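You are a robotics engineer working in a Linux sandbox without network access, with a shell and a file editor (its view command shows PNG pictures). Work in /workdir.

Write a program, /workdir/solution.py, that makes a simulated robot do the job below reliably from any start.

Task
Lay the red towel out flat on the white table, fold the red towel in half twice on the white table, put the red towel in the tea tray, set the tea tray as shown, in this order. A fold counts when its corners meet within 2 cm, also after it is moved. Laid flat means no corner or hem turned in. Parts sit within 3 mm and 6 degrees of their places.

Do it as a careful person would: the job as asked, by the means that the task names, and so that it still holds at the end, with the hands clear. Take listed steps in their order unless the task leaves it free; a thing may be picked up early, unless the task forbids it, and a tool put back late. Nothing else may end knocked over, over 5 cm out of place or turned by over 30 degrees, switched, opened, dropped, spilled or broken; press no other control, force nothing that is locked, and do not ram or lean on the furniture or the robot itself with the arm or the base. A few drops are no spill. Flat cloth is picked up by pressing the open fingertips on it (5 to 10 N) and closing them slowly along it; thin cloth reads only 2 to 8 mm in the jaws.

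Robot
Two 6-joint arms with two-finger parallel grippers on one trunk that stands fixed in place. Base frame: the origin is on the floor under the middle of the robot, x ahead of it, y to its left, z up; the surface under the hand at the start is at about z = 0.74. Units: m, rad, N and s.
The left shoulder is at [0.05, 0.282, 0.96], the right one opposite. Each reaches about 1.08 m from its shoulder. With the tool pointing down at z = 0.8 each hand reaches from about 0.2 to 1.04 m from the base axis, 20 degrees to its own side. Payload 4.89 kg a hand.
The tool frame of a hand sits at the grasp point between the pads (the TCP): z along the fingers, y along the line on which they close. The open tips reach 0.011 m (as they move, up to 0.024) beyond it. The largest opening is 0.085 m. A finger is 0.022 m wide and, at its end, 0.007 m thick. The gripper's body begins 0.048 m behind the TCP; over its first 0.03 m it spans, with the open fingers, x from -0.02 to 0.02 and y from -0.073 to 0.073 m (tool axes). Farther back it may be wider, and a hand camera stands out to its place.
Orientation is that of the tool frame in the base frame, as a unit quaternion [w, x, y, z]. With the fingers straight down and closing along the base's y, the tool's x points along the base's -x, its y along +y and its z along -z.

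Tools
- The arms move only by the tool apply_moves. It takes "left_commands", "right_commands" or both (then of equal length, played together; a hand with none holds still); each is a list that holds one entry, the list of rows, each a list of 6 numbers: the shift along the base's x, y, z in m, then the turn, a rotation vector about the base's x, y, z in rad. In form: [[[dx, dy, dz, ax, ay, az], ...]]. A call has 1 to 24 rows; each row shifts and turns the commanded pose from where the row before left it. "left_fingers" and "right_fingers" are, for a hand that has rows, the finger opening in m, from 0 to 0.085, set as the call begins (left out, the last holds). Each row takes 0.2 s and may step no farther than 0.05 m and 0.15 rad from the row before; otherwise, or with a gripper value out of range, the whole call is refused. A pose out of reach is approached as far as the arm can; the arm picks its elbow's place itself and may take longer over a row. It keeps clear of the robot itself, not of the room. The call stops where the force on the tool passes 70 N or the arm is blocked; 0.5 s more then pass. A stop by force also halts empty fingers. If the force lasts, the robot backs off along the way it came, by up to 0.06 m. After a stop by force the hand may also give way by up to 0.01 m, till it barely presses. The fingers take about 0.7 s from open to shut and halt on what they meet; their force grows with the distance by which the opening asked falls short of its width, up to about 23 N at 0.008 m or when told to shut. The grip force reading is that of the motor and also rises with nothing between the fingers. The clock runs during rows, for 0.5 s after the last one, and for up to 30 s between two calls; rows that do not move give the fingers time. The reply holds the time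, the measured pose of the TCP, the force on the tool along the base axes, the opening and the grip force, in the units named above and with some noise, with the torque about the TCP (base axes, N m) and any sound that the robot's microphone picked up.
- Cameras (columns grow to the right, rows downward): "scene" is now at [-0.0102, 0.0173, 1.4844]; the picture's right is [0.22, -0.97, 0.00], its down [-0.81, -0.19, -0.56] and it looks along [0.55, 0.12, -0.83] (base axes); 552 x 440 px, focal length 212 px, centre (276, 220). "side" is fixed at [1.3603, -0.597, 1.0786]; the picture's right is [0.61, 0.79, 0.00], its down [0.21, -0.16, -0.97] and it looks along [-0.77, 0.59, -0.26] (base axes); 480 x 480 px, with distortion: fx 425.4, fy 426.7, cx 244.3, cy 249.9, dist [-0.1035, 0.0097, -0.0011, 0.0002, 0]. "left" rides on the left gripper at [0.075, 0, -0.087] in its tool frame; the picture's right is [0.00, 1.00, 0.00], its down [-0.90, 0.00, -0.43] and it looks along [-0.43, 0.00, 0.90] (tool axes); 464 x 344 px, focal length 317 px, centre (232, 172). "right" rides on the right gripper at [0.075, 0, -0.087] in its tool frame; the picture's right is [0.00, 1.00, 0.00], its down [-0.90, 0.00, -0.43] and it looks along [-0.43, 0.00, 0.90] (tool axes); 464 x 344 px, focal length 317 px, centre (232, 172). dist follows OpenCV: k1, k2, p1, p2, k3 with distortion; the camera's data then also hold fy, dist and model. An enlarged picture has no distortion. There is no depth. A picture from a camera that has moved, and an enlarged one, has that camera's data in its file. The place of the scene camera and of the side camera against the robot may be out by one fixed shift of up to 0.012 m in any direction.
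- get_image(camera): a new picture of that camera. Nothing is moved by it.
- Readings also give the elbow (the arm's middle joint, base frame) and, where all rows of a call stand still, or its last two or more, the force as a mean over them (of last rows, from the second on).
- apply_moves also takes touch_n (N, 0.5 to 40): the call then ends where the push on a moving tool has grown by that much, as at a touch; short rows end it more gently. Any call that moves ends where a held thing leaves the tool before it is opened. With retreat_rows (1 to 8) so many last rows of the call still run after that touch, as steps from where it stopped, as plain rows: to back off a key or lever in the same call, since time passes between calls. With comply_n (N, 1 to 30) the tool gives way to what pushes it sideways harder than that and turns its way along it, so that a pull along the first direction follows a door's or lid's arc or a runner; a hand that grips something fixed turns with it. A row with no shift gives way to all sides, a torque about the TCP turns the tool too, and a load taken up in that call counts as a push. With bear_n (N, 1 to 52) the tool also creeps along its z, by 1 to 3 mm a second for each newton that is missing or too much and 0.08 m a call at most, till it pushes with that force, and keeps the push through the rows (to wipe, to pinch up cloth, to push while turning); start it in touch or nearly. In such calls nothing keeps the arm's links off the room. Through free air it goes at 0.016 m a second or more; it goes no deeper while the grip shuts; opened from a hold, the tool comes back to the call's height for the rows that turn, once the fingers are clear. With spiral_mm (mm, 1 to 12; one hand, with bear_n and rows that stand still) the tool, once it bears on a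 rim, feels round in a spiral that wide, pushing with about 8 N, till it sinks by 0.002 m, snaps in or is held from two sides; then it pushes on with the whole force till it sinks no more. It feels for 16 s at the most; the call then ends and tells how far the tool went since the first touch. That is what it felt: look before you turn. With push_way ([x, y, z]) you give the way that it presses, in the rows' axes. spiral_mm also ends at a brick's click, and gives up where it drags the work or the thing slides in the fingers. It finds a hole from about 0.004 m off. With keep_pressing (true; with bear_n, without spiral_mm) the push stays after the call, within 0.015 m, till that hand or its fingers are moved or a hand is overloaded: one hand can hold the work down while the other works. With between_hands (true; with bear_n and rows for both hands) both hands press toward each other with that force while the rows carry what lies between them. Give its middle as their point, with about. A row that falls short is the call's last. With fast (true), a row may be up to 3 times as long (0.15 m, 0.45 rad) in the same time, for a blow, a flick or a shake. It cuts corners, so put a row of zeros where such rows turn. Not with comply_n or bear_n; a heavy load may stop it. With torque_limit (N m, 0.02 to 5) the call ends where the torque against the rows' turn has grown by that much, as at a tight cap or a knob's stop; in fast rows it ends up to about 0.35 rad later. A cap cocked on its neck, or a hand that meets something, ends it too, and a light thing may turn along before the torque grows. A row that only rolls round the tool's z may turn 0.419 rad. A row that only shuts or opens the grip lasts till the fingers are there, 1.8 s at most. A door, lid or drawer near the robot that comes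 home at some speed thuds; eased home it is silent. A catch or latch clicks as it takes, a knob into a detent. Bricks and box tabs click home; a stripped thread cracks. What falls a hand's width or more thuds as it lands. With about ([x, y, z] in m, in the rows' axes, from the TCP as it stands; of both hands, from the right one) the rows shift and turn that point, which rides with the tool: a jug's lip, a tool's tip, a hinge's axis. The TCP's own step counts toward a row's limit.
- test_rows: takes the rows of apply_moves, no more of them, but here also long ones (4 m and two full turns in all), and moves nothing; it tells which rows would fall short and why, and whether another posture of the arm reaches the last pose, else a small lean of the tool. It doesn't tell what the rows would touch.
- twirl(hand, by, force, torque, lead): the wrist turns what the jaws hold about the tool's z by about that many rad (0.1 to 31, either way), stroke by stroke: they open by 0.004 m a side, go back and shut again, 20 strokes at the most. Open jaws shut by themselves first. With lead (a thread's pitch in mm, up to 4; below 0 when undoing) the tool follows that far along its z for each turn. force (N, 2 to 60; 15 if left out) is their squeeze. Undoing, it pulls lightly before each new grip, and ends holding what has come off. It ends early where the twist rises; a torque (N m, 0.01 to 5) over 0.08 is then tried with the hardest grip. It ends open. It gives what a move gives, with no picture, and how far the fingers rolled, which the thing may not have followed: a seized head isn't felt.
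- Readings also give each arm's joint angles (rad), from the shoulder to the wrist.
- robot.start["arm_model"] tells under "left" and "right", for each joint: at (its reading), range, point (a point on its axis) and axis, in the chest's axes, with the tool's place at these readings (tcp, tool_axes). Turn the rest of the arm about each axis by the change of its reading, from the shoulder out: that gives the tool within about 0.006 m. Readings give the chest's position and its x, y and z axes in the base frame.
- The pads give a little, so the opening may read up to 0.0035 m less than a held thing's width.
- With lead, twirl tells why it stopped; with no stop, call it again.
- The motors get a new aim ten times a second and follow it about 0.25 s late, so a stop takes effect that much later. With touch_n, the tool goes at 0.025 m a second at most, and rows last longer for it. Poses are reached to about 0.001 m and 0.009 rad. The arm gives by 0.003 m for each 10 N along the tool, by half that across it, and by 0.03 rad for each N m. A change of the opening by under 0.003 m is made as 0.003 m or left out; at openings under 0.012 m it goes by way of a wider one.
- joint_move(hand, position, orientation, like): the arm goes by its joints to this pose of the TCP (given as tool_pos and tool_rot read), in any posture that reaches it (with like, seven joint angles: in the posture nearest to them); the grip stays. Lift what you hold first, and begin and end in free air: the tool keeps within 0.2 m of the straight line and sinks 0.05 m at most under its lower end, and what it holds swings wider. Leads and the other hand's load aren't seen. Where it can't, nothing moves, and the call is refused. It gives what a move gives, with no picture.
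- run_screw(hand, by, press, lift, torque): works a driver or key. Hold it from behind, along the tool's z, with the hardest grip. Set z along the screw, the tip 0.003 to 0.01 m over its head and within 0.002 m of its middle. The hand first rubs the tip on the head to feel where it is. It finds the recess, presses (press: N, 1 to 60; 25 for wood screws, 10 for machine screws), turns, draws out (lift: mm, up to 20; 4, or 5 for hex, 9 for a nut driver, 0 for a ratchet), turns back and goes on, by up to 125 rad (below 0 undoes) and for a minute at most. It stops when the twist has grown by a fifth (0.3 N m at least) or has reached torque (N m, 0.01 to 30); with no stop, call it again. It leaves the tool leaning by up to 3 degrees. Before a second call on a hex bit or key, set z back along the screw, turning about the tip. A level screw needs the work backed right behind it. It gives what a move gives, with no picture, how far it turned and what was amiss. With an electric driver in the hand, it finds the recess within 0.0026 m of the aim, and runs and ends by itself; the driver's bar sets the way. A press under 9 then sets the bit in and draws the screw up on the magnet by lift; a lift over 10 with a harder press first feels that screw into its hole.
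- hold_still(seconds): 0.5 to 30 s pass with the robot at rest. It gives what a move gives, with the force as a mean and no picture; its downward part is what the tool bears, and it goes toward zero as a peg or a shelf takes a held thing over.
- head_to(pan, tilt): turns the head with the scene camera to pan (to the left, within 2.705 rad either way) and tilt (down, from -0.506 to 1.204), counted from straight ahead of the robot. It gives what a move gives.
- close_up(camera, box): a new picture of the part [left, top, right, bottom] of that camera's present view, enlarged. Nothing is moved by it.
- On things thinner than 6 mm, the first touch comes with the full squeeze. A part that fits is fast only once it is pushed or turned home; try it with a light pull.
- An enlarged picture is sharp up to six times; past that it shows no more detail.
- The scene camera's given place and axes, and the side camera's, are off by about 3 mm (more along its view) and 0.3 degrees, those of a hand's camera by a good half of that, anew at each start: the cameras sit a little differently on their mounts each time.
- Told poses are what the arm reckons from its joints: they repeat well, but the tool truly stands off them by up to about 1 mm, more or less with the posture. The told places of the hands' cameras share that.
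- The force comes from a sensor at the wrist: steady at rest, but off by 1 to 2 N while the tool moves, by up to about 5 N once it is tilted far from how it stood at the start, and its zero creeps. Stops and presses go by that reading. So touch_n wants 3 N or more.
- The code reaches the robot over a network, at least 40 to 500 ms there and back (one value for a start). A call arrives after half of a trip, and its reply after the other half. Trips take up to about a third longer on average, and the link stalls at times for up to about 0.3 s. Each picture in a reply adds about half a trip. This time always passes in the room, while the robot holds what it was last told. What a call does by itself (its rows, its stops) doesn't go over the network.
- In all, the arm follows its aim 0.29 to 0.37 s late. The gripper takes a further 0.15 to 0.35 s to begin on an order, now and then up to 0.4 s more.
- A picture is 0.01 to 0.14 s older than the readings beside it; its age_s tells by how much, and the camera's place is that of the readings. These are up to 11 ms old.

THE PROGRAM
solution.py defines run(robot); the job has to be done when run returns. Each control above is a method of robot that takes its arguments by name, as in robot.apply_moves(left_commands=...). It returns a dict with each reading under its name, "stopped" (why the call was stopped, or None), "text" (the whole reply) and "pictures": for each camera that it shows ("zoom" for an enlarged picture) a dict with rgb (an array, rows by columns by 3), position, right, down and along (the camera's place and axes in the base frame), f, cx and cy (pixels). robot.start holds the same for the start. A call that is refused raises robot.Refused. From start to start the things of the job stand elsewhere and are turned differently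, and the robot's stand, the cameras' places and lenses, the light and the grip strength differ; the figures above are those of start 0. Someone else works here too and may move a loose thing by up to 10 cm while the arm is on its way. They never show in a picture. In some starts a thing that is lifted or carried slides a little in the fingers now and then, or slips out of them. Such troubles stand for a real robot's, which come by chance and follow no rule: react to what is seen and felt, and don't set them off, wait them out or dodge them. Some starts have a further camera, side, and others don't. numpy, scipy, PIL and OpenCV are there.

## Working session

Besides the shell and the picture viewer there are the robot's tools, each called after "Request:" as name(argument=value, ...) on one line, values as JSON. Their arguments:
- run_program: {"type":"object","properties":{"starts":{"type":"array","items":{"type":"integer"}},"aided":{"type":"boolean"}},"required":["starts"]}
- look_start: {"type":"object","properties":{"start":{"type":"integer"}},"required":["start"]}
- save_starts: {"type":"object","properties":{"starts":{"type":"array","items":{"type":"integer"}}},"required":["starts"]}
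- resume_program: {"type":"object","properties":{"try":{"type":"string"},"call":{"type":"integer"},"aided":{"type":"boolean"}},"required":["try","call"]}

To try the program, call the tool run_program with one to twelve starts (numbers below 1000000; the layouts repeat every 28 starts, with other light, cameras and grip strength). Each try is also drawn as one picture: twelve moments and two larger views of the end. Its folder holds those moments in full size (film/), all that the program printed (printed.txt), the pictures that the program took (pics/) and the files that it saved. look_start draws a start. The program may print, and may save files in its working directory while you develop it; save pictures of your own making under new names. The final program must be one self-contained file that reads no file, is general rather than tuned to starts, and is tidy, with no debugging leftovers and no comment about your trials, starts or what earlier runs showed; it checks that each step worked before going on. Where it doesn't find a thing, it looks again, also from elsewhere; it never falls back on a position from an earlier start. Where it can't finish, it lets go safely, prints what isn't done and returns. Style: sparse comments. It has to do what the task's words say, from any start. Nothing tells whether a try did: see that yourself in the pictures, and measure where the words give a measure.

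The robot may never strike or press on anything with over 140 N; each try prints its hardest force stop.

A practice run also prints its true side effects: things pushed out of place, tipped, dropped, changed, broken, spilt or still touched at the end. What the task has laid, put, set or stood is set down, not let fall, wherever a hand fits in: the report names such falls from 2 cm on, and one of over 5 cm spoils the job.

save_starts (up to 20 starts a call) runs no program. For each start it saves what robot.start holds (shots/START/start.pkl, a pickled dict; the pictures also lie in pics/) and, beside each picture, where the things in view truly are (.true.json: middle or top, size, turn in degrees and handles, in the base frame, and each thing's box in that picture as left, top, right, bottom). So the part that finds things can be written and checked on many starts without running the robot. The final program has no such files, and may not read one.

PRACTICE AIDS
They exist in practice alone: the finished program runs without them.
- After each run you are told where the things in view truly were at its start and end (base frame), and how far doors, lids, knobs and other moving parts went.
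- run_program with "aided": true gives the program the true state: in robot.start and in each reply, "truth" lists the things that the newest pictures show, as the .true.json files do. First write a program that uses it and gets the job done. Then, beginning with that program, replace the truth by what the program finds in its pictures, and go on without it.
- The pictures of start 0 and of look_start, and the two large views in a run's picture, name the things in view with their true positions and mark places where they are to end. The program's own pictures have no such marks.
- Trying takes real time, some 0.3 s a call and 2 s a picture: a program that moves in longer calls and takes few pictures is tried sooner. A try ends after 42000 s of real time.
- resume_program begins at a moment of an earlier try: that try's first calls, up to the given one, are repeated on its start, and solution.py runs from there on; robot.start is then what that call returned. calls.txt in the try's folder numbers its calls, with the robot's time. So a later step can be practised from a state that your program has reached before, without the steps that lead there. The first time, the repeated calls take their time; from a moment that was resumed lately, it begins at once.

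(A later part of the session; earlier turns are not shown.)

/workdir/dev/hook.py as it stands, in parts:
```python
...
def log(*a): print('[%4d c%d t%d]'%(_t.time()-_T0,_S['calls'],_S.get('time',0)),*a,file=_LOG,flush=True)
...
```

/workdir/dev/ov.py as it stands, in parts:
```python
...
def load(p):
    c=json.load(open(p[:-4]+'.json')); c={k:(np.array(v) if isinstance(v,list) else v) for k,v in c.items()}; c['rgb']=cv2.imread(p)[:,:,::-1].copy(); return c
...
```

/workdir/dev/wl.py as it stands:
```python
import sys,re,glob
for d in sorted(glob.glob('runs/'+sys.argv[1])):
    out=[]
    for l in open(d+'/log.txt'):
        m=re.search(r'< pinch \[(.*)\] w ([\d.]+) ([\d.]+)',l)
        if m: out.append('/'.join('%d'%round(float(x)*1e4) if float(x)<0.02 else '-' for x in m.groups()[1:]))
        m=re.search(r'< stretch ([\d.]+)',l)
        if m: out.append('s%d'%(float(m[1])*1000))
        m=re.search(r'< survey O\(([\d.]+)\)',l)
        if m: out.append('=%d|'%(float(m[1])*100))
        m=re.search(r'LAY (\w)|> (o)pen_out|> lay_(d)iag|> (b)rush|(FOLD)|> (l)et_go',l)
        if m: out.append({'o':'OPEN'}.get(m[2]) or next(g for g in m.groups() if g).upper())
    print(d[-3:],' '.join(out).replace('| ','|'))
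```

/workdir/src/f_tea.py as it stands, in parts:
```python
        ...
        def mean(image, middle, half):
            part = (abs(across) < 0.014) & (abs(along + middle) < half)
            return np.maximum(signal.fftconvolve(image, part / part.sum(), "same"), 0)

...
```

```bash
cd /workdir; cat > dev/f1.py <<'EOF'
import glob,re,sys,numpy as np
for f in sorted(sum((glob.glob('runs/%s/log.txt'%p) for p in sys.argv[1:]),[])):
    L=open(f).read().split('\n'); txt='\n'.join(L)
    slip='S' if ('left the tool' in txt or 'SPIRAL' in txt) else '-'
    g=re.findall(r' g ([\d.]+)',txt); g=g[0] if g else '?'
    for i,l in enumerate(L):
        if 'FOLD1 at' not in l: continue
        j=max(k for k in range(i) if '> pinch' in L[k]); 
        w=re.search(r'w ([\d.]+) ([\d.]+)',next(x for x in L[j:] if '< pinch' in x)).groups()
        pl=eval(re.search(r'l:(\[.*?\])',L[j]).group(1)) if 'l:' in L[j] else None; pr=eval(re.search(r'r:(\[.*?\])',L[j]).group(1)) if 'r:' in L[j] else None
        if not pl or not pr: continue
        k=max(k for k in range(j) if 'TRUE' in L[k]); c0=np.array(eval(re.search(r'TRUE (\[\[.*?\]\])',L[k]).group(1)))*1000
        c1=np.array([eval(x) for x in re.findall(r'\(-?\d+,-?\d+,-?\d+\)',l)])
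        m=c0.mean(0); idx={(bool(c[0]>m[0]),bool(c[1]>m[1])):n for n,c in enumerate(c0)}
        if len(idx)<4: continue
        o=''
        for left,p in ((True,pl),(False,pr)):
            n,fa=idx[(False,left)],idx[(True,left)]
            o+=' | %s off %3.0f z0 %2d,%2d far-near %3d %3d %3d'%('L' if left else 'R',p[0]*1000-(c0[n,0]+c0[fa,0])/2,c0[n,2]-740,c0[fa,2]-740,*(c1[fa]-c1[n]))
        print(f.split('/')[1].replace('start',''),slip,g,'w %s %s'%(w[0][4:],w[1][4:]),'x%d a%+.2f'%(pl[0]*1000,pl[3]-1.571),o,re.search(r'sides (\[.*?\]) dents (\[.*?\])',l).expand(r'\1\2').replace('.0','').replace(' ',''))
EOF
python3 dev/f1.py '08[3-8]*' '096*'
```

```text
087_173 - ? w 19 27 x835 a+0.00  | L off   0 z0  1, 1 far-near   2  -2   0 | R off   1 z0  2, 1 far-near   4  -1   1 [155,456,157,455][2,2,3,0]
087_175 - ? w 21 24 x836 a+0.00  | L off   2 z0  1, 1 far-near   2  -7   1 | R off   0 z0  1, 9 far-near   0   5  10 [155,453,154,450][2,5,3,2]
087_183 - ? w 20 24 x832 a+0.01  | L off  -4 z0  1, 1 far-near   3  -7   2 | R off   3 z0  1,11 far-near  -3   2  13 [159,459,152,457][1,7,4,1]
087_185 - ? w 24 24 x838 a-0.00  | L off   4 z0  2,15 far-near  -3  -9  16 | R off   0 z0  1, 1 far-near   5   1   1 [152,451,152,452][3,2,8,4]
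088_186 - 38.3 w 20 24 x830 a+0.01  | L off  -4 z0  1, 1 far-near   3   1   2 | R off  -2 z0  1, 8 far-near   0   7   7 [154,455,158,451][6,4,3,6]
088_187 - 43.9 w 23 27 x838 a-0.01  | L off  -0 z0  1, 1 far-near   3  -5   0 | R off   2 z0  1,13 far-near  -3   8  12 [155,453,158,453][1,2,6,1]
088_188 S 25.8 w 20 20 x873 a+0.04  | L off   0 z0  1, 1 far-near  -1  11   0 | R off  -4 z0  1, 1 far-near  29  18   1 [170,468,150,453][8,19,9,6]
088_188 S 25.8 w 24 33 x876 a-0.00  | L off  -1 z0  1, 1 far-near   1  -2   1 | R off  -2 z0  1, 1 far-near   3   0   2 [152,457,158,452][1,5,5,1]
088_189 - 44.2 w 20 27 x842 a-0.02  | L off   3 z0  1, 1 far-near   2  -1   1 | R off  -2 z0  1, 9 far-near   1   2   9 [157,455,155,455][2,1,5,2]
088_190 S 43.8 w 20 25 x867 a+0.05  | L off  -5 z0  1, 1 far-near  49  -4  -9 | R off  -3 z0  1, 3 far-near  31  -2   6 [170,456,173,448][3,7,4,1]
088_190 S 43.8 w 20 25 x838 a-0.00  | L off   2 z0  1,13 far-near  -8  -6  14 | R off   1 z0  1, 3 far-near   2   1   3 [151,457,150,457][1,3,2,1]
088_191 S 26.3 w 19 27 x837 a+0.01  | L off   2 z0  5,11 far-near  -6 -12  14 | R off  -2 z0  1, 1 far-near   3   0   1 [152,455,153,453][2,3,4,2]
088_192 - 26.6 w 24 28 x834 a+0.01  | L off   1 z0  1, 1 far-near   5  -6   0 | R off  -2 z0  1, 1 far-near   3   2   2 [154,458,154,455][3,3,8,4]
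088_193 - 35.7 w 19 22 x832 a+0.01  | L off  -3 z0  4, 1 far-near   2   0   2 | R off   2 z0  1, 9 far-near  -1   6   5 [158,455,156,455][1,5,2,1]
088_194 S ? w 20 20 x868 a+0.05  | L off  -4 z0  1,12 far-near  33  -1   3 | R off  -4 z0  1, 2 far-near  27   6   2 [167,449,171,447][11,9,5,5]
088_194 S ? w 24 24 x834 a+0.01  | L off   2 z0  8,16 far-near -12 -12  20 | R off   1 z0  1, 2 far-near  -1  -1   2 [155,454,148,452][1,3,2,1]
088_195 S 25.3 w 25 25 x833 a-0.00  | L off   6 z0  1, 1 far-near  -2   2   1 | R off  -3 z0  1,10 far-near   1   9  12 [158,457,154,452][1,3,8,3]
088_196 - 23.6 w 24 24 x830 a+0.02  | L off  -4 z0  1, 1 far-near   2  -2   1 | R off   2 z0  1, 4 far-near   1   5   6 [158,458,156,454][2,6,2,3]
088_197 - 31.4 w 19 26 x837 a-0.01  | L off   2 z0  1, 1 far-near   3  -1   1 | R off  -0 z0  1,13 far-near  -1  11  11 [157,458,156,454][0,3,5,3]
096_198 - 30.9 w 19 29 x835 a+0.00  | L off   2 z0  1, 1 far-near   2  -4   1 | R off  -2 z0  1, 6 far-near   0   5   7 [154,456,158,454][1,1,6,1]
096_199 S 31.2 w 24 28 x831 a+0.01  | L off  -1 z0  3,18 far-near  13 -20  19 | R off   2 z0  2, 1 far-near   2  -5   1 [152,460,159,451][7,6,20,3]
096_199 S 31.2 w 20 28 x831 a+0.02  | L off  -4 z0  1, 1 far-near  22  -6   0 | R off  -1 z0  2,10 far-near  -1   0  12 [157,459,149,448][3,5,6,4]
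096_200 - 40.0 w 22 25 x827 a+0.03  | L off   7 z0  1, 5 far-near   2   9   3 | R off  -2 z0  5, 5 far-near   4   9   7 [157,462,156,456][0,4,4,2]
096_201 S 21.0 w 19 30 x838 a-0.00  | L off   0 z0  1, 1 far-near -25  13   2 | R off  -0 z0  1, 3 far-near   3  11   2 [150,465,160,453][1,2,13,2]
096_202 - 37.2 w 20 23 x833 a+0.01  | L off   0 z0  1, 1 far-near   1  -1   1 | R off  -1 z0  1, 1 far-near   1   3   3 [154,454,157,452][3,3,6,3]
096_203 - 20.8 w 24 27 x839 a+0.01  | L off   0 z0  7, 7 far-near   0  -2  15 | R off   2 z0  1, 1 far-near   2   2   0 [151,452,152,453][3,3,3,3]
096_204 S 25.4 w 24 29 x841 a-0.01  | L off   2 z0  1,20 far-near  -1 -21  19 | R off  -1 z0  1, 1 far-near   4   3   1 [153,457,153,454][2,3,5,2]
096_206 S 36.5 w 21 24 x831 a+0.01  | L off   8 z0  6, 1 far-near  -1   6   2 | R off   0 z0  1, 9 far-near  -5  11  10 [156,452,157,452][1,2,5,0]
096_207 - 37.0 w 19 28 x834 a+0.00  | L off  -1 z0  1, 1 far-near  17  -4   0 | R off  -2 z0  1, 5 far-near   3   1   5 [158,452,152,454][1,3,3,2]
096_208 - 43.0 w 22 22 x833 a+0.01  | L off  -0 z0  1, 1 far-near   0  -3   2 | R off   0 z0  1, 1 far-near   1   5   4 [155,455,157,455][2,3,4,2]
096_209 - 34.7 w 23 23 x831 a+0.01  | L off  -0 z0  1, 1 far-near   1  -4   1 | R off   1 z0  1, 5 far-near   0   3   6 [154,456,157,453][2,3,5,1]
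096_210 - 33.3 w 23 23 x833 a+0.00  | L off  -2 z0  1, 1 far-near   1  -2   1 | R off  -2 z0  1, 5 far-near   2   4   6 [156,455,157,452][0,3,5,0]
```

```bash
cd /workdir; python3 dev/wl.py '088*' | cut -c1-150;  python3 dev/wl.py '096*' | cut -c1-150; sed -n 1,22p runs/096_start204/log.txt | cut -c1-250
```

```text
186 =19|=19|OPEN -/24 24/24 D s453 F 24/24 s414 =98|N 28/24 s412 =105|20/24 FOLD FOLD
187 =19|=19|OPEN -/27 23/27 D s400 F 23/27 s414 =98|N 23/27 s414 =106|23/27 FOLD FOLD
188 =19|=19|OPEN -/24 20/24 D s452 F 24/24 s424 =102|20/20 FOLD =54|OPEN -/24 24/24 D s451 F 24/24 s423 =102|24/33 FOLD FOLD
189 =20|=20|OPEN -/27 27/27 D s432 F 24/27 s424 =96|N 24/24 s415 =108|B =108|20/27 FOLD FOLD
190 =19|=19|OPEN -/25 28/25 D s393 F 25/25 s413 =100|B =100|20/25 FOLD =57|OPEN -/25 20/25 D s452 F 20/25 s415 =101|B =101|O 20/25 s415 =86|N 20/25 s4
191 =19|=19|OPEN -/24 27/24 D s394 F 24/24 s402 =95|O 19/24 s402 =88|N 27/24 s410 =101|B =101|19/27 FOLD FOLD
192 =19|=19|OPEN -/24 32/24 D s384 32/24 D s282 O 36/24 s346 =71|F 40/20 s357 =73|O 36/28 s361 =80|O 64/24 s354 =78|O 20/24 s392 =78|B =79|O 44/24 s36
193 =20|=20|OPEN -/30 96/30 D s382 F 19/30 s410 =97|N 30/30 s415 =108|19/22 FOLD FOLD
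194 =19|=19|OPEN -/24 24/24 D s406 F 28/24 s411 =100|20/20 FOLD =56|OPEN -/28 24/28 D s432 F 24/28 s415 =102|B =102|O 20/24 s400 =87|N 24/28 s413 =101
195 =19|=19|OPEN -/29 21/25 D s452 F 29/29 s416 =99|N 25/29 s413 =107|25/25 FOLD FOLD
196 =20|=20|OPEN -/24 20/24 D s454 F 24/24 s415 =103|N 24/29 s423 =108|24/24 FOLD FOLD
197 =19|=19|OPEN -/29 26/29 D s452 F 67/29 s423 =97|N 29/29 s423 =107|19/26 FOLD FOLD
198 =19|=19|OPEN -/26 26/26 D s451 F 26/26 s413 =99|N 29/29 s423 =105|19/29 FOLD FOLD
199 =19|=19|OPEN -/24 36/24 D s383 F 24/24 s408 =99|O 15/28 28/28 s397 =86|N 28/28 s415 =101|24/28 FOLD =48|OPEN -/28 20/28 D s405 F 24/28 s425 =48|O 
200 =19|=19|OPEN -/25 29/25 D s392 L =27|OPEN -/40 =18|OPEN -/25 29/22 D s451 F 22/22 s407 =92|N 25/25 s408 =100|O 25/29 s422 =84|N 22/25 s411 =102|22
201 =19|=19|OPEN -/22 15/22 19/22 D s400 19/22 D s450 19/22 D s451 O 22/22 s399 =75|O 22/30 s416 =91|N 22/22 s415 =100|19/30 FOLD FOLD
202 =19|=19|OPEN -/23 20/23 D s452 F 23/23 s415 =93|N 27/27 s422 =106|20/23 FOLD FOLD
203 =19|=19|OPEN -/27 27/27 D s400 F 24/27 s405 =95|O 20/24 s368 =92|N 27/27 s412 =101|24/27 FOLD FOLD
204 =19|=20|OPEN -/24 33/24 D s370 F 64/29 s339 =89|O 35/24 s393 =92|N 24/33 s413 =102|B =102|24/29 FOLD FOLD
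206 =20|=20|OPEN -/27 27/27 D s408 O 24/27 s425 =63|O 0/24 33/24 s344 =72|O 39/24 s351 =81|B =81|O 21/27 s403 =91|B =91|O 21/33 s396 =88|N 21/24 s410 
207 =20|=20|OPEN -/25 40/25 D s356 F 28/25 s406 =103|N 25/25 s410 =108|19/28 FOLD FOLD
208 =20|=20|OPEN -/30 30/30 D s430 F 30/30 s412 =99|N 30/22 s422 =107|22/22 FOLD FOLD
209 =19|=19|OPEN -/23 36/23 D s451 F 26/23 s415 =96|N 23/26 s415 =105|23/23 FOLD FOLD
210 =20|=20|OPEN -/23 23/23 D s454 F 29/23 s415 =103|N 23/29 s416 =107|23/23 FOLD FOLD
[   2 c2 t2] < survey O(0.199)  TRUE [[0.955, -0.044, 0.741], [1.036, -0.049, 0.741], [0.87, -0.022, 0.755], [0.772, -0.105, 0.743]] sides [81, 168, 128, 192] top 0.814 open 0.17
[   5 c4 t4] < survey O(0.200)  TRUE [[0.955, -0.044, 0.741], [1.036, -0.049, 0.741], [0.87, -0.022, 0.755], [0.772, -0.105, 0.743]] sides [81, 168, 128, 192] top 0.814 open 0.17
[   5 c4 t4] > open_out O(0.200)
[   8 c6 t8] > pinch {r:[0.795, -0.074, 0.742, -0.079, -0.0, 0.0]} 0.042 8
[  59 c10 t21] < pinch [right] w 0.0851 0.0024 
[  59 c10 t21] > draw_out 0.0146
[ 109 c14 t33] < left_view O(0.332)  TRUE [[0.777, -0.069, 0.741], [0.88, -0.007, 0.741], [0.691, -0.28, 0.755], [0.725, -0.301, 0.988]] sides [120, 332, 236, 342] top 1.016 open 0.21
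[ 109 c14 t33] < draw_out O(0.332)  
[ 123 c16 t37] > pinch {l:[0.845, -0.046, 0.742, -2.549, 0.041, 0.028]} 0.048 8
[ 167 c20 t46] < pinch [left] w 0.0033 0.0024 
[ 167 c20 t46] > lay_diagonal -1 -0.7854
[ 205 c22 t53] < stretch 0.3703 w 0.0033 0.0029 
[ 251 c24 t60] < lay_diagonal [[0.73, 0.153], False]  
[ 266 c26 t63] < left_view O(0.421)  TRUE [[0.899, 0.088, 0.751], [0.73, 0.194, 0.741], [0.901, -0.096, 0.742], [0.738, -0.24, 0.741]] sides [199, 336, 217, 365] top 0.781 open 0.4
[ 266 c26 t63] < best_hem {l:C(0.923,0.065 in-2.93 a105 s-1), r:C(0.730,-0.248 in1.57 a0 s1)}  
[ 266 c26 t63] LAY far
[ 282 c28 t66] > pinch {l:[0.883, 0.065, 0.742, -2.155, 0.0, 0.0]} 0.042 8
[ 355 c32 t78] < pinch [left] w 0.0064 0.0029 
[ 388 c34 t85] < stretch 0.3391 w 0.0059 0.0029 
[ 441 c40 t100] < survey O(0.899)  TRUE [[1.011, 0.167, 0.762], [0.74, 0.193, 0.741], [0.739, -0.221, 0.741], [1.043, -0.204, 0.749]] sides [273, 414, 304, 372] top 0.771 open 0.84
[ 445 c43 t105] < inspect O(0.901)  TRUE [[1.011, 0.167, 0.762], [0.74, 0.193, 0.741], [0.739, -0.221, 0.741], [1.043, -0.204, 0.749]] sides [273, 414, 304, 372] top 0.771 open 0.84
[ 445 c43 t105] ST [305, 370, 312, 428] [3, 3, 11, 20] in [0, 0, 0, 4] z [1, 9, 22, 1] d [304, 372, 273, 414] b
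```

```bash
cd /workdir; python3 - <<'EOF'
import glob,re,numpy as np
for f in sorted(glob.glob('runs/088*/log.txt')+glob.glob('runs/096*/log.txt')):
    L=open(f).read().split('\n')
    i=next(k for k,l in enumerate(L) if '> pinch {l' in l)
    pl=np.array(eval(re.search(r'l:(\[.*?\])',L[i]).group(1)))
    nv=sum('left_view' in l for l in L[:i])
    c=np.array(eval(re.search(r'TRUE (\[\[.*?\]\])',[l for l in L[:i] if 'left_view' in l][-1]).group(1)))
    c0=np.array(eval(re.search(r'TRUE (\[\[.*?\]\])',L[0]).group(1))); mid=-0.0315+c0[0,1]+0.044
    j=next(k for k in range(i,len(L)) if '< stretch' in L[k]); s=L[j].split('stretch')[1].split()
    c2=np.array(eval(re.search(r'TRUE (\[\[.*?\]\])',next(l for l in L[j:] if 'left_view' in l)).group(1)))
    r=np.array([0.742,mid-0.239,1.0]); g0=np.linalg.norm(r-pl[:3]-[0,0,0.024])-0.015
    o=np.array([0,mid,0.74])
    print(f[5:17].replace('start',''),nv,'g0 %d s %d'%(g0*1000,float(s[0])*1000),'w',s[2][4:],'yaw %.1f'%pl[3],'b-p %d'%(1000*np.linalg.norm(c[1,:2]-pl[:2])),'a',((c[0]-o)*1000).astype(int),'b',((c[1]-o)*1000).astype(int),'c',((c[2]-o)*1000).astype(int),'| after b',((c2[1]-o)*1000).astype(int),'bd %d'%(1000*np.linalg.norm(c2[1]-c2[3])))
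EOF
```

```text
088_186 1 g0 307 s 453 w 24 yaw -1.3 b-p 63 a [806 -36  13] b [838  16   3] c [ 677 -254   19] | after b [782 176  12] bd 466
088_187 1 g0 319 s 400 w 23 yaw -1.2 b-p 65 a [789 -24   1] b [855  18   5] c [ 687 -260   14] | after b [672 243   1] bd 493
088_188 1 g0 293 s 452 w 20 yaw -1.9 b-p 62 a [776 -49   9] b [849   0   5] c [ 675 -290   25] | after b [779 142  12] bd 424
088_189 1 g0 321 s 432 w 27 yaw -1.3 b-p 62 a [799 -29   1] b [845  26   8] c [ 677 -244   16] | after b [726 226  24] bd 492
088_190 1 g0 313 s 393 w 28 yaw -1.2 b-p 63 a [806 -36   4] b [865   1   6] c [ 682 -243   16] | after b [703 271   1] bd 512
088_191 1 g0 305 s 394 w 27 yaw -1.1 b-p 63 a [803 -25   1] b [828   6   5] c [ 683 -251   16] | after b [760 193   1] bd 434
088_192 1 g0 287 s 384 w 32 yaw -1.7 b-p 59 a [785 -58   1] b [872 -23   1] c [ 728 -249   18] | after b [ 743 -189   46] bd 58
088_193 1 g0 301 s 382 w 96 yaw -2.5 b-p 61 a [800 -32   1] b [890 -13   1] c [ 703 -258   11] | after b [752 200   1] bd 426
088_194 1 g0 314 s 406 w 24 yaw -1.1 b-p 64 a [797 -20   1] b [842  14   5] c [ 693 -259   13] | after b [775 242   1] bd 494
088_195 1 g0 364 s 452 w 21 yaw -1.4 b-p 62 a [768 -66   1] b [842 100   1] c [ 729 -263    9] | after b [651 208  21] bd 513
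088_196 1 g0 298 s 454 w 20 yaw -1.3 b-p 60 a [798 -44  17] b [831   2   4] c [ 696 -271   13] | after b [759 179  10] bd 478
088_197 1 g0 293 s 452 w 19 yaw -1.8 b-p 63 a [796 -49  16] b [845   3   3] c [ 692 -257   16] | after b [763 158  14] bd 439
096_198 1 g0 294 s 451 w 26 yaw -1.4 b-p 62 a [798 -53  12] b [832  -3   5] c [ 702 -251   14] | after b [808 204   1] bd 502
096_199 1 g0 299 s 383 w 36 yaw -1.2 b-p 63 a [814 -29   3] b [823   7   5] c [ 686 -249   16] | after b [803 212   2] bd 441
096_200 1 g0 298 s 392 w 29 yaw -1.2 b-p 64 a [760 -73   5] b [845 -14   5] c [ 744 -223   13] | after b [752 119 224] bd 407
096_201 1 g0 289 s 400 w 19 yaw -1.9 b-p 64 a [813 -40   2] b [833   2   3] c [ 696 -168   25] | after b [929 143   1] bd 412
096_202 1 g0 303 s 452 w 20 yaw -1.6 b-p 62 a [795 -49  14] b [862  10   4] c [ 662 -258   24] | after b [762 185  17] bd 473
096_203 1 g0 311 s 400 w 27 yaw -1.3 b-p 63 a [801 -24  12] b [849  13   4] c [ 678 -257   15] | after b [752 172   1] bd 422
096_204 1 g0 325 s 370 w 33 yaw -2.5 b-p 52 a [777 -37   1] b [880  24   1] c [ 691 -248   15] | after b [730 225   1] bd 434
096_206 1 g0 309 s 408 w 27 yaw -1.3 b-p 65 a [802 -23   1] b [839  18   4] c [ 684 -246   17] | after b [799 224  12] bd 482
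096_207 1 g0 304 s 356 w 37 yaw -2.7 b-p 54 a [771 -53   1] b [881 -11   1] c [ 721 -263   14] | after b [756 188   2] bd 387
096_208 1 g0 308 s 430 w 30 yaw -1.6 b-p 65 a [786 -37   2] b [853  20   6] c [ 672 -258   18] | after b [727 225   7] bd 494
096_209 1 g0 353 s 451 w 36 yaw -1.5 b-p 64 a [ 773 -103    1] b [843  88   1] c [ 717 -267   10] | after b [694 211   4] bd 505
096_210 1 g0 290 s 454 w 23 yaw -1.9 b-p 64 a [797 -45   2] b [854  -3   5] c [ 711 -173   21] | after b [745 228   5] bd 519
```

```bash
cd /workdir; python3 - <<'EOF'
import cv2,glob,numpy as np,json,re
cols=[]
for s in (198,202,209,199,203,204,206):
    fs=[f for f in sorted(glob.glob(f'runs/096_start{s}/pics/*_left.png'))][1:]
    L=open(f'runs/096_start{s}/log.txt').read().split('\n')
    i=next(k for k,l in enumerate(L) if '> pinch {l' in l)
    pl=np.array(eval(re.search(r'l:(\[.*?\])',L[i]).group(1)))
    c=np.array(eval(re.search(r'TRUE (\[\[.*?\]\])',[l for l in L[:i] if 'left_view' in l][-1]).group(1)))
    col=[]
    for n,f in enumerate(fs[:3]):
        im=cv2.imread(f); j=json.load(open(f[:-3]+'json'))
        A=np.array([j['right'],j['down'],j['along']])
        def pr(p):
            d=A@(np.array(p)-j['position']); return int(j['cx']+j['f']*d[0]/d[2]),int(j['cy']+j['f']*d[1]/d[2])
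        if n==1:
            for k,p in enumerate(c[:2]): cv2.putText(im,'ab'[k],pr(p),0,0.6,(255,255,0),2); cv2.circle(im,pr(p),3,(255,255,0),-1)
            for sg in (1,-1): cv2.circle(im,pr(pl[:3]+sg*0.024*np.array([-np.sin(pl[3]),np.cos(pl[3]),0])),5,(0,255,0),2)
            im=im[60:344,90:374]
        elif n==0: im=im[0:344,60:404]
        else: im=im[0:344,60:404]
        col.append(cv2.resize(im,(225,225),interpolation=cv2.INTER_AREA))
    cols.append(np.vstack(col))
cv2.imwrite('v/m1.png',np.hstack(cols))
EOF
```

```text
(no output)
```

View /workdir/v/m1.png

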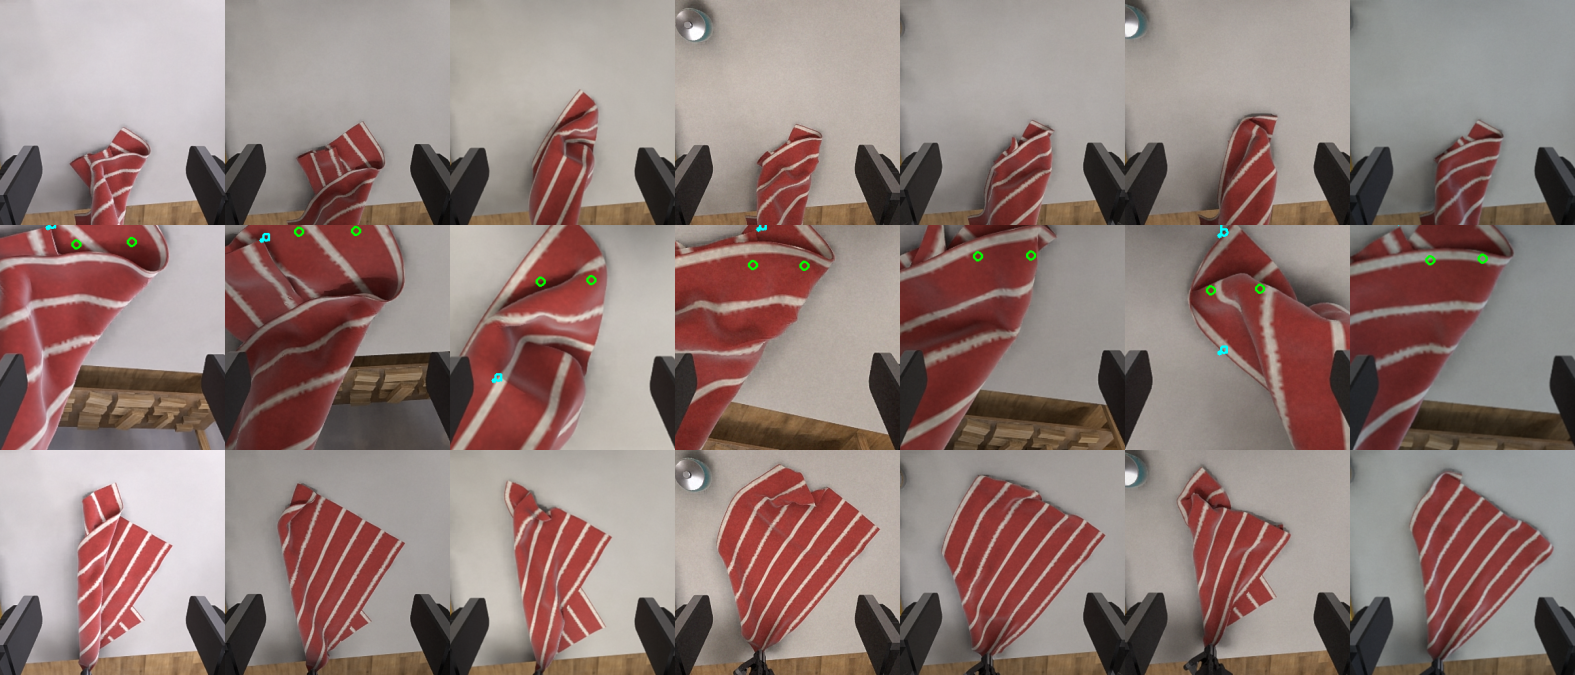

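```bash
cd /workdir && ls && wc -l src/* && cat mk.sh && cat src/a_base.py
```

```text
__pycache__
brief.sh
dev
fd.sh
fl.sh
last.sh
lg.py
mk.sh
mont.py
om.sh
pics
rr.sh
runs
shots
solution.py
src
start0
summ.py
sv.sh
v
zm.sh
zz.sh
  116 src/a_base.py
  154 src/b_arms.py
  130 src/c_outline.py
  392 src/d_towel.py
  178 src/e_fold.py
  419 src/f_tea.py
   60 src/g_run.py
 1449 total
#!/bin/bash
# mk.sh [dev run file]: build solution.py
if [ -n "$1" ]; then cat src/*.py dev/hook.py "$@" > solution.py; else cat src/*.py > solution.py; fi
python3 -m py_compile solution.py && python3 -m pyflakes solution.py 2>/dev/null | head
"""Lay the red towel flat, fold it twice, put it in the tea tray and set the tray."""
from collections import namedtuple
from contextlib import suppress
from itertools import permutations

import cv2
import numpy as np
from scipy import ndimage, signal
from scipy.spatial.transform import Rotation

HANDS = ("left", "right")
SIDE = {"left": 1, "right": -1}
TABLE_Z = 0.74
CLOTH_Z = TABLE_Z + 0.002
OPEN = 0.085
TIP = 0.024  # shut fingertips beyond the TCP
DOWN = np.diag([-1.0, 1.0, -1.0])
X, Y = np.eye(2)


class Trouble(Exception):
    """A step did not work."""


def turn(x=0.0, y=0.0, z=0.0):
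    return Rotation.from_rotvec([x, y, z]).as_matrix()


def unit(v):
    return np.asarray(v, float) / max(np.linalg.norm(v), 1e-9)


def heading(angle):
    return np.array([np.cos(angle), np.sin(angle)])


def bearing(v):
    return float(np.arctan2(v[1], v[0]))


def left_of(v):
    return np.array([-v[1], v[0]])


def wrap(angle):
    return (angle + np.pi) % (2 * np.pi) - np.pi


def dist(a, b):
    return float(np.linalg.norm(np.subtract(a, b)))


def disc(radius):
    r = int(round(radius))
    return (np.hypot(*np.mgrid[-r:r + 1, -r:r + 1]) <= r + 0.3).astype(np.uint8)


class View:
    """A hand-camera picture with its geometry."""

    def __init__(self, picture, opening=OPEN):
        self.rgb = self.balanced(np.asarray(picture["rgb"], np.float32))
        self.origin = np.asarray(picture["position"], float)
        self.axes = np.array([picture["right"], picture["down"], picture["along"]], float)
        self.f = picture["f"]
        self.centre = np.array([picture["cx"], picture["cy"]]) - 0.5
        rows, cols = np.indices(self.rgb.shape[:2])
        below, beside = (rows - self.centre[1]) / self.f, abs(cols - self.centre[0]) / self.f
        above_fingers = below < 0.05 + 8 * opening ** 2
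        self.clear = (above_fingers | (beside < 4 * opening - 0.025)).astype(np.float32)

    @staticmethod
    def balanced(rgb):
        """The picture with the colour cast of the table taken out."""
        px = rgb.reshape(-1, 3)
        px = px[(px.max(1) > 90) & (px.max(1) < 252)]
        tint = 1 - px.min(1) / px.max(1)
        grey = px[tint < np.clip(np.percentile(tint, 10) + 0.07, 0.22, 0.36)] if len(px) else px
        if len(grey) < 500:
            return rgb
        cast = np.median(grey / grey.mean(1, keepdims=True), axis=0)
        clipped = np.clip((rgb.min(2, keepdims=True) - 235) / 20, 0, 1)
        return (rgb / (cast + (1 - cast) * clipped)).astype(np.float32)

    def project(self, points):
        d = (np.asarray(points, float) - self.origin) @ self.axes.T
        return self.centre + self.f * d[..., :2] / np.maximum(d[..., 2:], 1e-3)

    def sample(self, image, points):
        uv = self.project(points).astype(np.float32)
        flat = uv.reshape(-1, uv.shape[-2], 2)
        got = cv2.remap(image, flat[..., 0], flat[..., 1], cv2.INTER_LINEAR)
        return got.reshape(uv.shape[:-1] + image.shape[2:])

    def sees(self, points):
        return self.sample(self.clear, points) > 0.99


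class Grid:
    """Square cells on a level plane; rows run along x and columns along y."""

    def __init__(self, low, high, step):
        self.low, self.step = np.asarray(low, float), step
        self.x = np.arange(low[0], high[0], step)
        self.y = np.arange(low[1], high[1], step)

    def points(self, z):
        x, y = np.meshgrid(self.x, self.y, indexing="ij")
        return np.stack([x, y, np.full_like(x, z)], -1)

    def place(self, cells):
        return self.low + self.step * np.asarray(cells, float)

    def at(self, image, xy):
        cells = np.moveaxis((np.asarray(xy) - self.low) / self.step, -1, 0)
        return ndimage.map_coordinates(image.astype(np.float32), cells, order=1)
```

```bash
cd /workdir && cat src/b_arms.py src/c_outline.py
```

```text
# ---------------------------------------------------------------- arms

def pose(xy, z, yaw=0.0, lean=(0.0, 0.0)):
    """Place of the shut fingertips, the way the camera faces, and the way the fingertips lean."""
    return np.array([xy[0], xy[1], z, yaw, lean[0], lean[1]], float)


def shifted(p, xy=(0.0, 0.0), z=0.0):
    return p + pose(xy, z)


def rotation(p):
    return turn(x=p[5], y=-p[4]) @ turn(z=p[3]) @ DOWN


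def tcp(p):
    return p[:3] - TIP * rotation(p)[:, 2]


def arm_span(hand, p):
    """How far the arm's two long links stretch for a pose, and their bearing."""
    along = rotation(p)[:, 2]
    wrist = tcp(p) - 0.242 * along - [0.06, 0.42 * SIDE[hand], 0.96]
    pan = bearing(wrist) + SIDE[hand] * np.arcsin(min(1, 0.134 / np.linalg.norm(wrist[:2])))
    joint = wrist - 0.1 * unit(np.cross(along, [-np.sin(pan), np.cos(pan), 0]))
    return np.hypot(joint[:2] @ heading(pan), joint[2]), pan


def in_reach(hand, p):
    return arm_span(hand, p)[0] < 0.803


def can_roll(hand, p):
    return abs(arm_span(hand, p)[1] - p[3]) < 2.9


def eased(hand, p, away=None):
    """The pose, leaned outward as far as the arm needs to reach it."""
    if away is None:
        away = unit([p[0], max(0.0, p[1] - 0.42 * SIDE[hand])])
    options = [p + pose((0, 0), 0, lean=more * away) for more in np.arange(0, 1.3 - p[4], 0.03)]
    return next((q for q in options if in_reach(hand, q)),
                min(options, key=lambda q: arm_span(hand, q)[0]))


def viewpoint(hand, at, height, yaw=0.0, least=-0.25):
    """A pose whose camera, at a height over the table, looks as steeply down on a place as reach allows."""
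    for lean in np.arange(least, 0.8, 0.05):
        back = height * np.tan(0.25 + lean) - 0.111 * np.sin(lean) - 0.075 * np.cos(lean)
        p = pose(at - back * heading(yaw), TABLE_Z + height - 0.111 * np.cos(lean) + 0.075 * np.sin(lean),
                 yaw, lean * heading(yaw))
        if in_reach(hand, p):
            break
    return p


class Arms:
    def __init__(self, robot):
        self.robot = robot
        self.now = dict(robot.start)

    def call(self, tool, **args):
        try:
            reply = getattr(self.robot, tool)(**args)
        except self.robot.Refused as refusal:
            raise Trouble(f"{tool} was refused: {refusal}") from refusal
        self.now.update(reply)
        return reply

    def width(self, hand):
        return self.now[hand + "_grip_width"]

    def force(self, hand):
        return np.array(self.now[hand + "_contact_force"])

    def pose(self, hand):
        w, x, y, z = self.now[hand + "_tool_rot"]
        axes = Rotation.from_quat([x, y, z, w]).as_matrix()
        tips = np.array(self.now[hand + "_tool_pos"]) + TIP * axes[:, 2]
        lean = unit(axes[:2, 2]) * np.arctan2(np.linalg.norm(axes[:2, 2]), -axes[2, 2])
        yaw = bearing((turn(x=lean[1], y=-lean[0]).T @ axes @ DOWN)[:, 0])
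        joints = self.now[hand + "_joint angles"]
        rolled = SIDE[hand] * (joints[-1] - joints[0])
        return pose(tips, tips[2], rolled + wrap(yaw - rolled), lean)

    def look(self, hand):
        return View(self.call("get_image", camera=hand)["pictures"][hand], self.width(hand))

    def rows(self, paths, speed):
        """Rows that take the hands through their poses in step, and the poses at which they end."""
        trails = {hand: [self.pose(hand)] for hand in paths}
        for k in range(max(len(path) for path in paths.values())):
            legs = {hand: (trails[hand][-1], eased(hand, path[min(k, len(path) - 1)]))
                    for hand, path in paths.items()}
            count = 1
            for a, b in legs.values():
                way, swing = dist(a[:3], b[:3]), dist(a[3:], b[3:])
                count = max(count, way / (0.2 * speed), (way + TIP * swing) / 0.049, swing / 0.135)
            for hand, (a, b) in legs.items():
                trails[hand] += list(np.linspace(a, b, int(np.ceil(count)) + 1)[1:])
        rows = {}
        for hand, trail in trails.items():
            turns = Rotation.from_matrix([rotation(p) for p in trail])
            steps = np.diff([tcp(p) for p in trail], axis=0)
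            rows[hand] = np.hstack([steps, (turns[1:] * turns[:-1].inv()).as_rotvec()]).tolist()
        return rows, {hand: trail[-1] for hand, trail in trails.items()}

    def play(self, rows, fingers=None, **options):
        """Run rows; tells why they were stopped, if they were."""
        for first in range(0, max(map(len, rows.values())), 24):
            args = {hand + "_commands": [part[first:first + 24]] for hand, part in rows.items()}
            if fingers is not None:
                args.update({hand + "_fingers": float(fingers) for hand in rows})
            reply = self.call("apply_moves", **args, **options)
            if reply["stopped"] or "out of reach" in reply["text"]:
                break
        return reply["stopped"]

    def move(self, paths, speed=0.25, fingers=None, rest=0):
        paths = {hand: np.atleast_2d(path) for hand, path in paths.items()}
        for _ in range(2):
            rows, ends = self.rows(paths, speed)
            stopped = self.play({hand: part + [[0.0] * 6] * rest for hand, part in rows.items()}, fingers)
            if not (stopped and "in row 1 " in stopped and "left the tool" in stopped):
                break
        if stopped:
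            raise Trouble(stopped)
        for hand, end in ends.items():
            if dist(self.pose(hand)[:3], end[:3]) > 0.025:
                raise Trouble(f"the {hand} hand fell short")

    def feel(self, hand, goal, newtons, speed=0.05):
        """Creep toward a pose; tells whether something resisted on the way."""
        rows, _ = self.rows({hand: [goal]}, speed)
        stopped = self.play(rows, touch_n=newtons)
        if stopped and "left the tool" in stopped:
            raise Trouble(stopped)
        return bool(stopped)

    def grip(self, hands, opening, rows=4, **options):
        self.play({hand: [[0.0] * 6] * rows for hand in hands}, opening, **options)

    def shift(self, hands, xy=(0.0, 0.0), z=0.0, **options):
        self.move({hand: shifted(self.pose(hand), xy, z) for hand in hands}, **options)

    def travel(self, goals, height, **options):
        """Go to poses by way of a safe height."""
        paths = {}
        for hand, goal in goals.items():
            here = self.pose(hand)
            paths[hand] = [shifted(p, z=max(0.0, height - p[2])) for p in (here, goal)] + [goal]
        self.move(paths, **options)


# ---------------------------------------------------------------- seeing the towel

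LONG, SHORT = 0.455, 0.312
TOP = Grid((0.2, -0.5), (1.3, 0.5), 0.001)
# side: 1 or -1 as the long hem runs to the right or to the left of the way inward, 0 where that is not known
Corner = namedtuple("Corner", "at inward angle side", defaults=[0])


def redness(view):
    r, g, b = np.moveaxis(cv2.GaussianBlur(view.rgb, (0, 0), 0.6), 2, 0)
    return (r - g - 1.5 * abs(g - b)) / (r + 25) * (r > 45)


def closed(mask):
    return cv2.morphologyEx(mask.astype(np.uint8), cv2.MORPH_CLOSE, disc(8)) > 0


def largest(mask):
    labels, count = ndimage.label(mask)
    if not count:
        return mask
    return ndimage.binary_fill_holes(labels == np.bincount(labels[mask]).argmax())


def sides(frame):
    return np.linalg.norm(frame - np.roll(frame, -1, 0), axis=1)


def bisector(frame, k):
    """The way into a frame from one of its corners."""
    return unit(unit(frame[k - 1] - frame[k]) + unit(frame[(k + 1) % 4] - frame[k]))


def hem_way(corner, side):
    return heading(bearing(corner.inward) - side * np.pi / 4)


class Shape:
    """A patch of the table's grid."""

    def __init__(self, mask, name):
        self.mask = largest(mask)
        self.area = self.mask.sum() * TOP.step ** 2
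        if self.area < 0.003:
            raise Trouble(f"the {name} is not in sight")
        contours, _ = cv2.findContours(self.mask.astype(np.uint8), cv2.RETR_EXTERNAL,
                                       cv2.CHAIN_APPROX_NONE)
        self.cells = contours[0][:, 0, ::-1]
        self.rim = TOP.place(self.cells)
        self.middle = TOP.place(np.argwhere(self.mask).mean(0))

    def frame(self):
        """The corners of the straight-sided figure that fits the rim, from near right anticlockwise."""
        box = cv2.boxPoints(cv2.minAreaRect(self.rim.astype(np.float32))).astype(float)
        box = np.array(sorted(box, key=lambda p: bearing(p - box.mean(0))))
        lines = []
        for a, b in zip(box, np.roll(box, -1, 0)):
            way = unit(b - a)
            along, off = (self.rim - a) @ way / dist(a, b), (self.rim - a) @ left_of(way)
            side = self.rim[(abs(along - 0.5) < 0.42) & (off < 0.035)]
            if len(side) < 20:
                return box
            line = cv2.fitLine(side.astype(np.float32) * 500, cv2.DIST_HUBER, 0, 0.01, 0.001).ravel()
            lines.append((left_of(line[:2]), left_of(line[:2]) @ line[2:] / 500))
        return np.array([np.linalg.solve([m, n], [p, q])
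                         for (m, p), (n, q) in zip(lines[-1:] + lines, lines)], float)

    def dents(self, frame, skip=0.0):
        """For each corner of the frame, how far the cloth falls short of the frame's sides around it."""
        gap = cv2.distanceTransform((~self.mask).astype(np.uint8), cv2.DIST_L2, 5) * TOP.step
        return np.array([max(TOP.at(gap, np.linspace(at + skip * unit(to - at), (at + to) / 2, 80)).max()
                             for to in (frame[k - 1], frame[k - 3])) for k, at in enumerate(frame)])


class Outline(Shape):
    """The towel's shape on the table, each cell taken from the nearest view that sees it."""

    def __init__(self, views, z=CLOTH_Z):
        self.views = list(views)
        points = TOP.points(z)
        self.red = np.zeros(points.shape[:2], np.float32)
        hems = np.zeros_like(self.red)
        nearest = np.full(self.red.shape, np.inf)
        for view in self.views:
            image = np.maximum(redness(view), 0)
            thin = cv2.morphologyEx(image, cv2.MORPH_TOPHAT, disc(3))
            away = np.linalg.norm(points - view.origin, axis=2)
            used = view.sees(points) & (away < nearest)
            self.red[used], hems[used] = view.sample(image, points)[used], view.sample(thin, points)[used]
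            nearest[used] = away[used]
        self.seen = np.isfinite(nearest)
        solid = largest(closed(cv2.morphologyEx((self.red > 0.24).astype(np.uint8), cv2.MORPH_OPEN, disc(2))))
        near = cv2.dilate(solid.astype(np.uint8), disc(12)) > 0
        # The outer stripes are as white as the table; only a thin red hem bounds them.
        super().__init__(closed(near & ((self.red > 0.24) | (hems > 0.045))), "towel")

    def corners(self, radius=35, widest=2.3):
        """Points of the rim with little cloth around them."""
        kernel = disc(radius).astype(np.float32)
        share = cv2.filter2D(self.mask.astype(np.float32), -1, kernel / kernel.sum())
        angles = 2 * np.pi * share[tuple(self.cells.T)]
        offsets = np.argwhere(kernel) - radius
        found = []
        for k in np.argsort(angles):
            if angles[k] > widest:
                break
            if all(dist(self.rim[k], other.at) > 0.04 for other in found):
                around = tuple(np.clip(self.cells[k] + offsets, 0, np.array(self.mask.shape) - 1).T)
                if self.seen[around].mean() > 0.8:
                    found.append(Corner(self.rim[k], unit(offsets[self.mask[around]].mean(0)), angles[k]))
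        return found

    def contrast(self, points, way):
        """How strongly the colour changes around points, going the given way."""
        inner = cv2.erode(self.mask.astype(np.uint8), disc(4))
        slope = sum(part * ndimage.gaussian_filter(self.red, 1.5, order=order)
                    for part, order in zip(way, ((1, 0), (0, 1))))
        return TOP.at(cv2.blur((inner * slope) ** 2, (41, 41)), points)

    def along_stripes(self, points, way):
        """The share of points where the stripes run the given way."""
        ahead, aside = self.contrast(points, way), self.contrast(points, left_of(way))
        return float(np.mean((aside > 3.5 * ahead) & (TOP.at(self.mask, points) > 0.5)))

    def with_side(self, corner):
        """The corner with its long hem, along which the stripes run."""
        spot = [corner.at + 0.035 * corner.inward]
        return corner._replace(side=min((1, -1), key=lambda side: self.contrast(spot, hem_way(corner, side))[0]))
```

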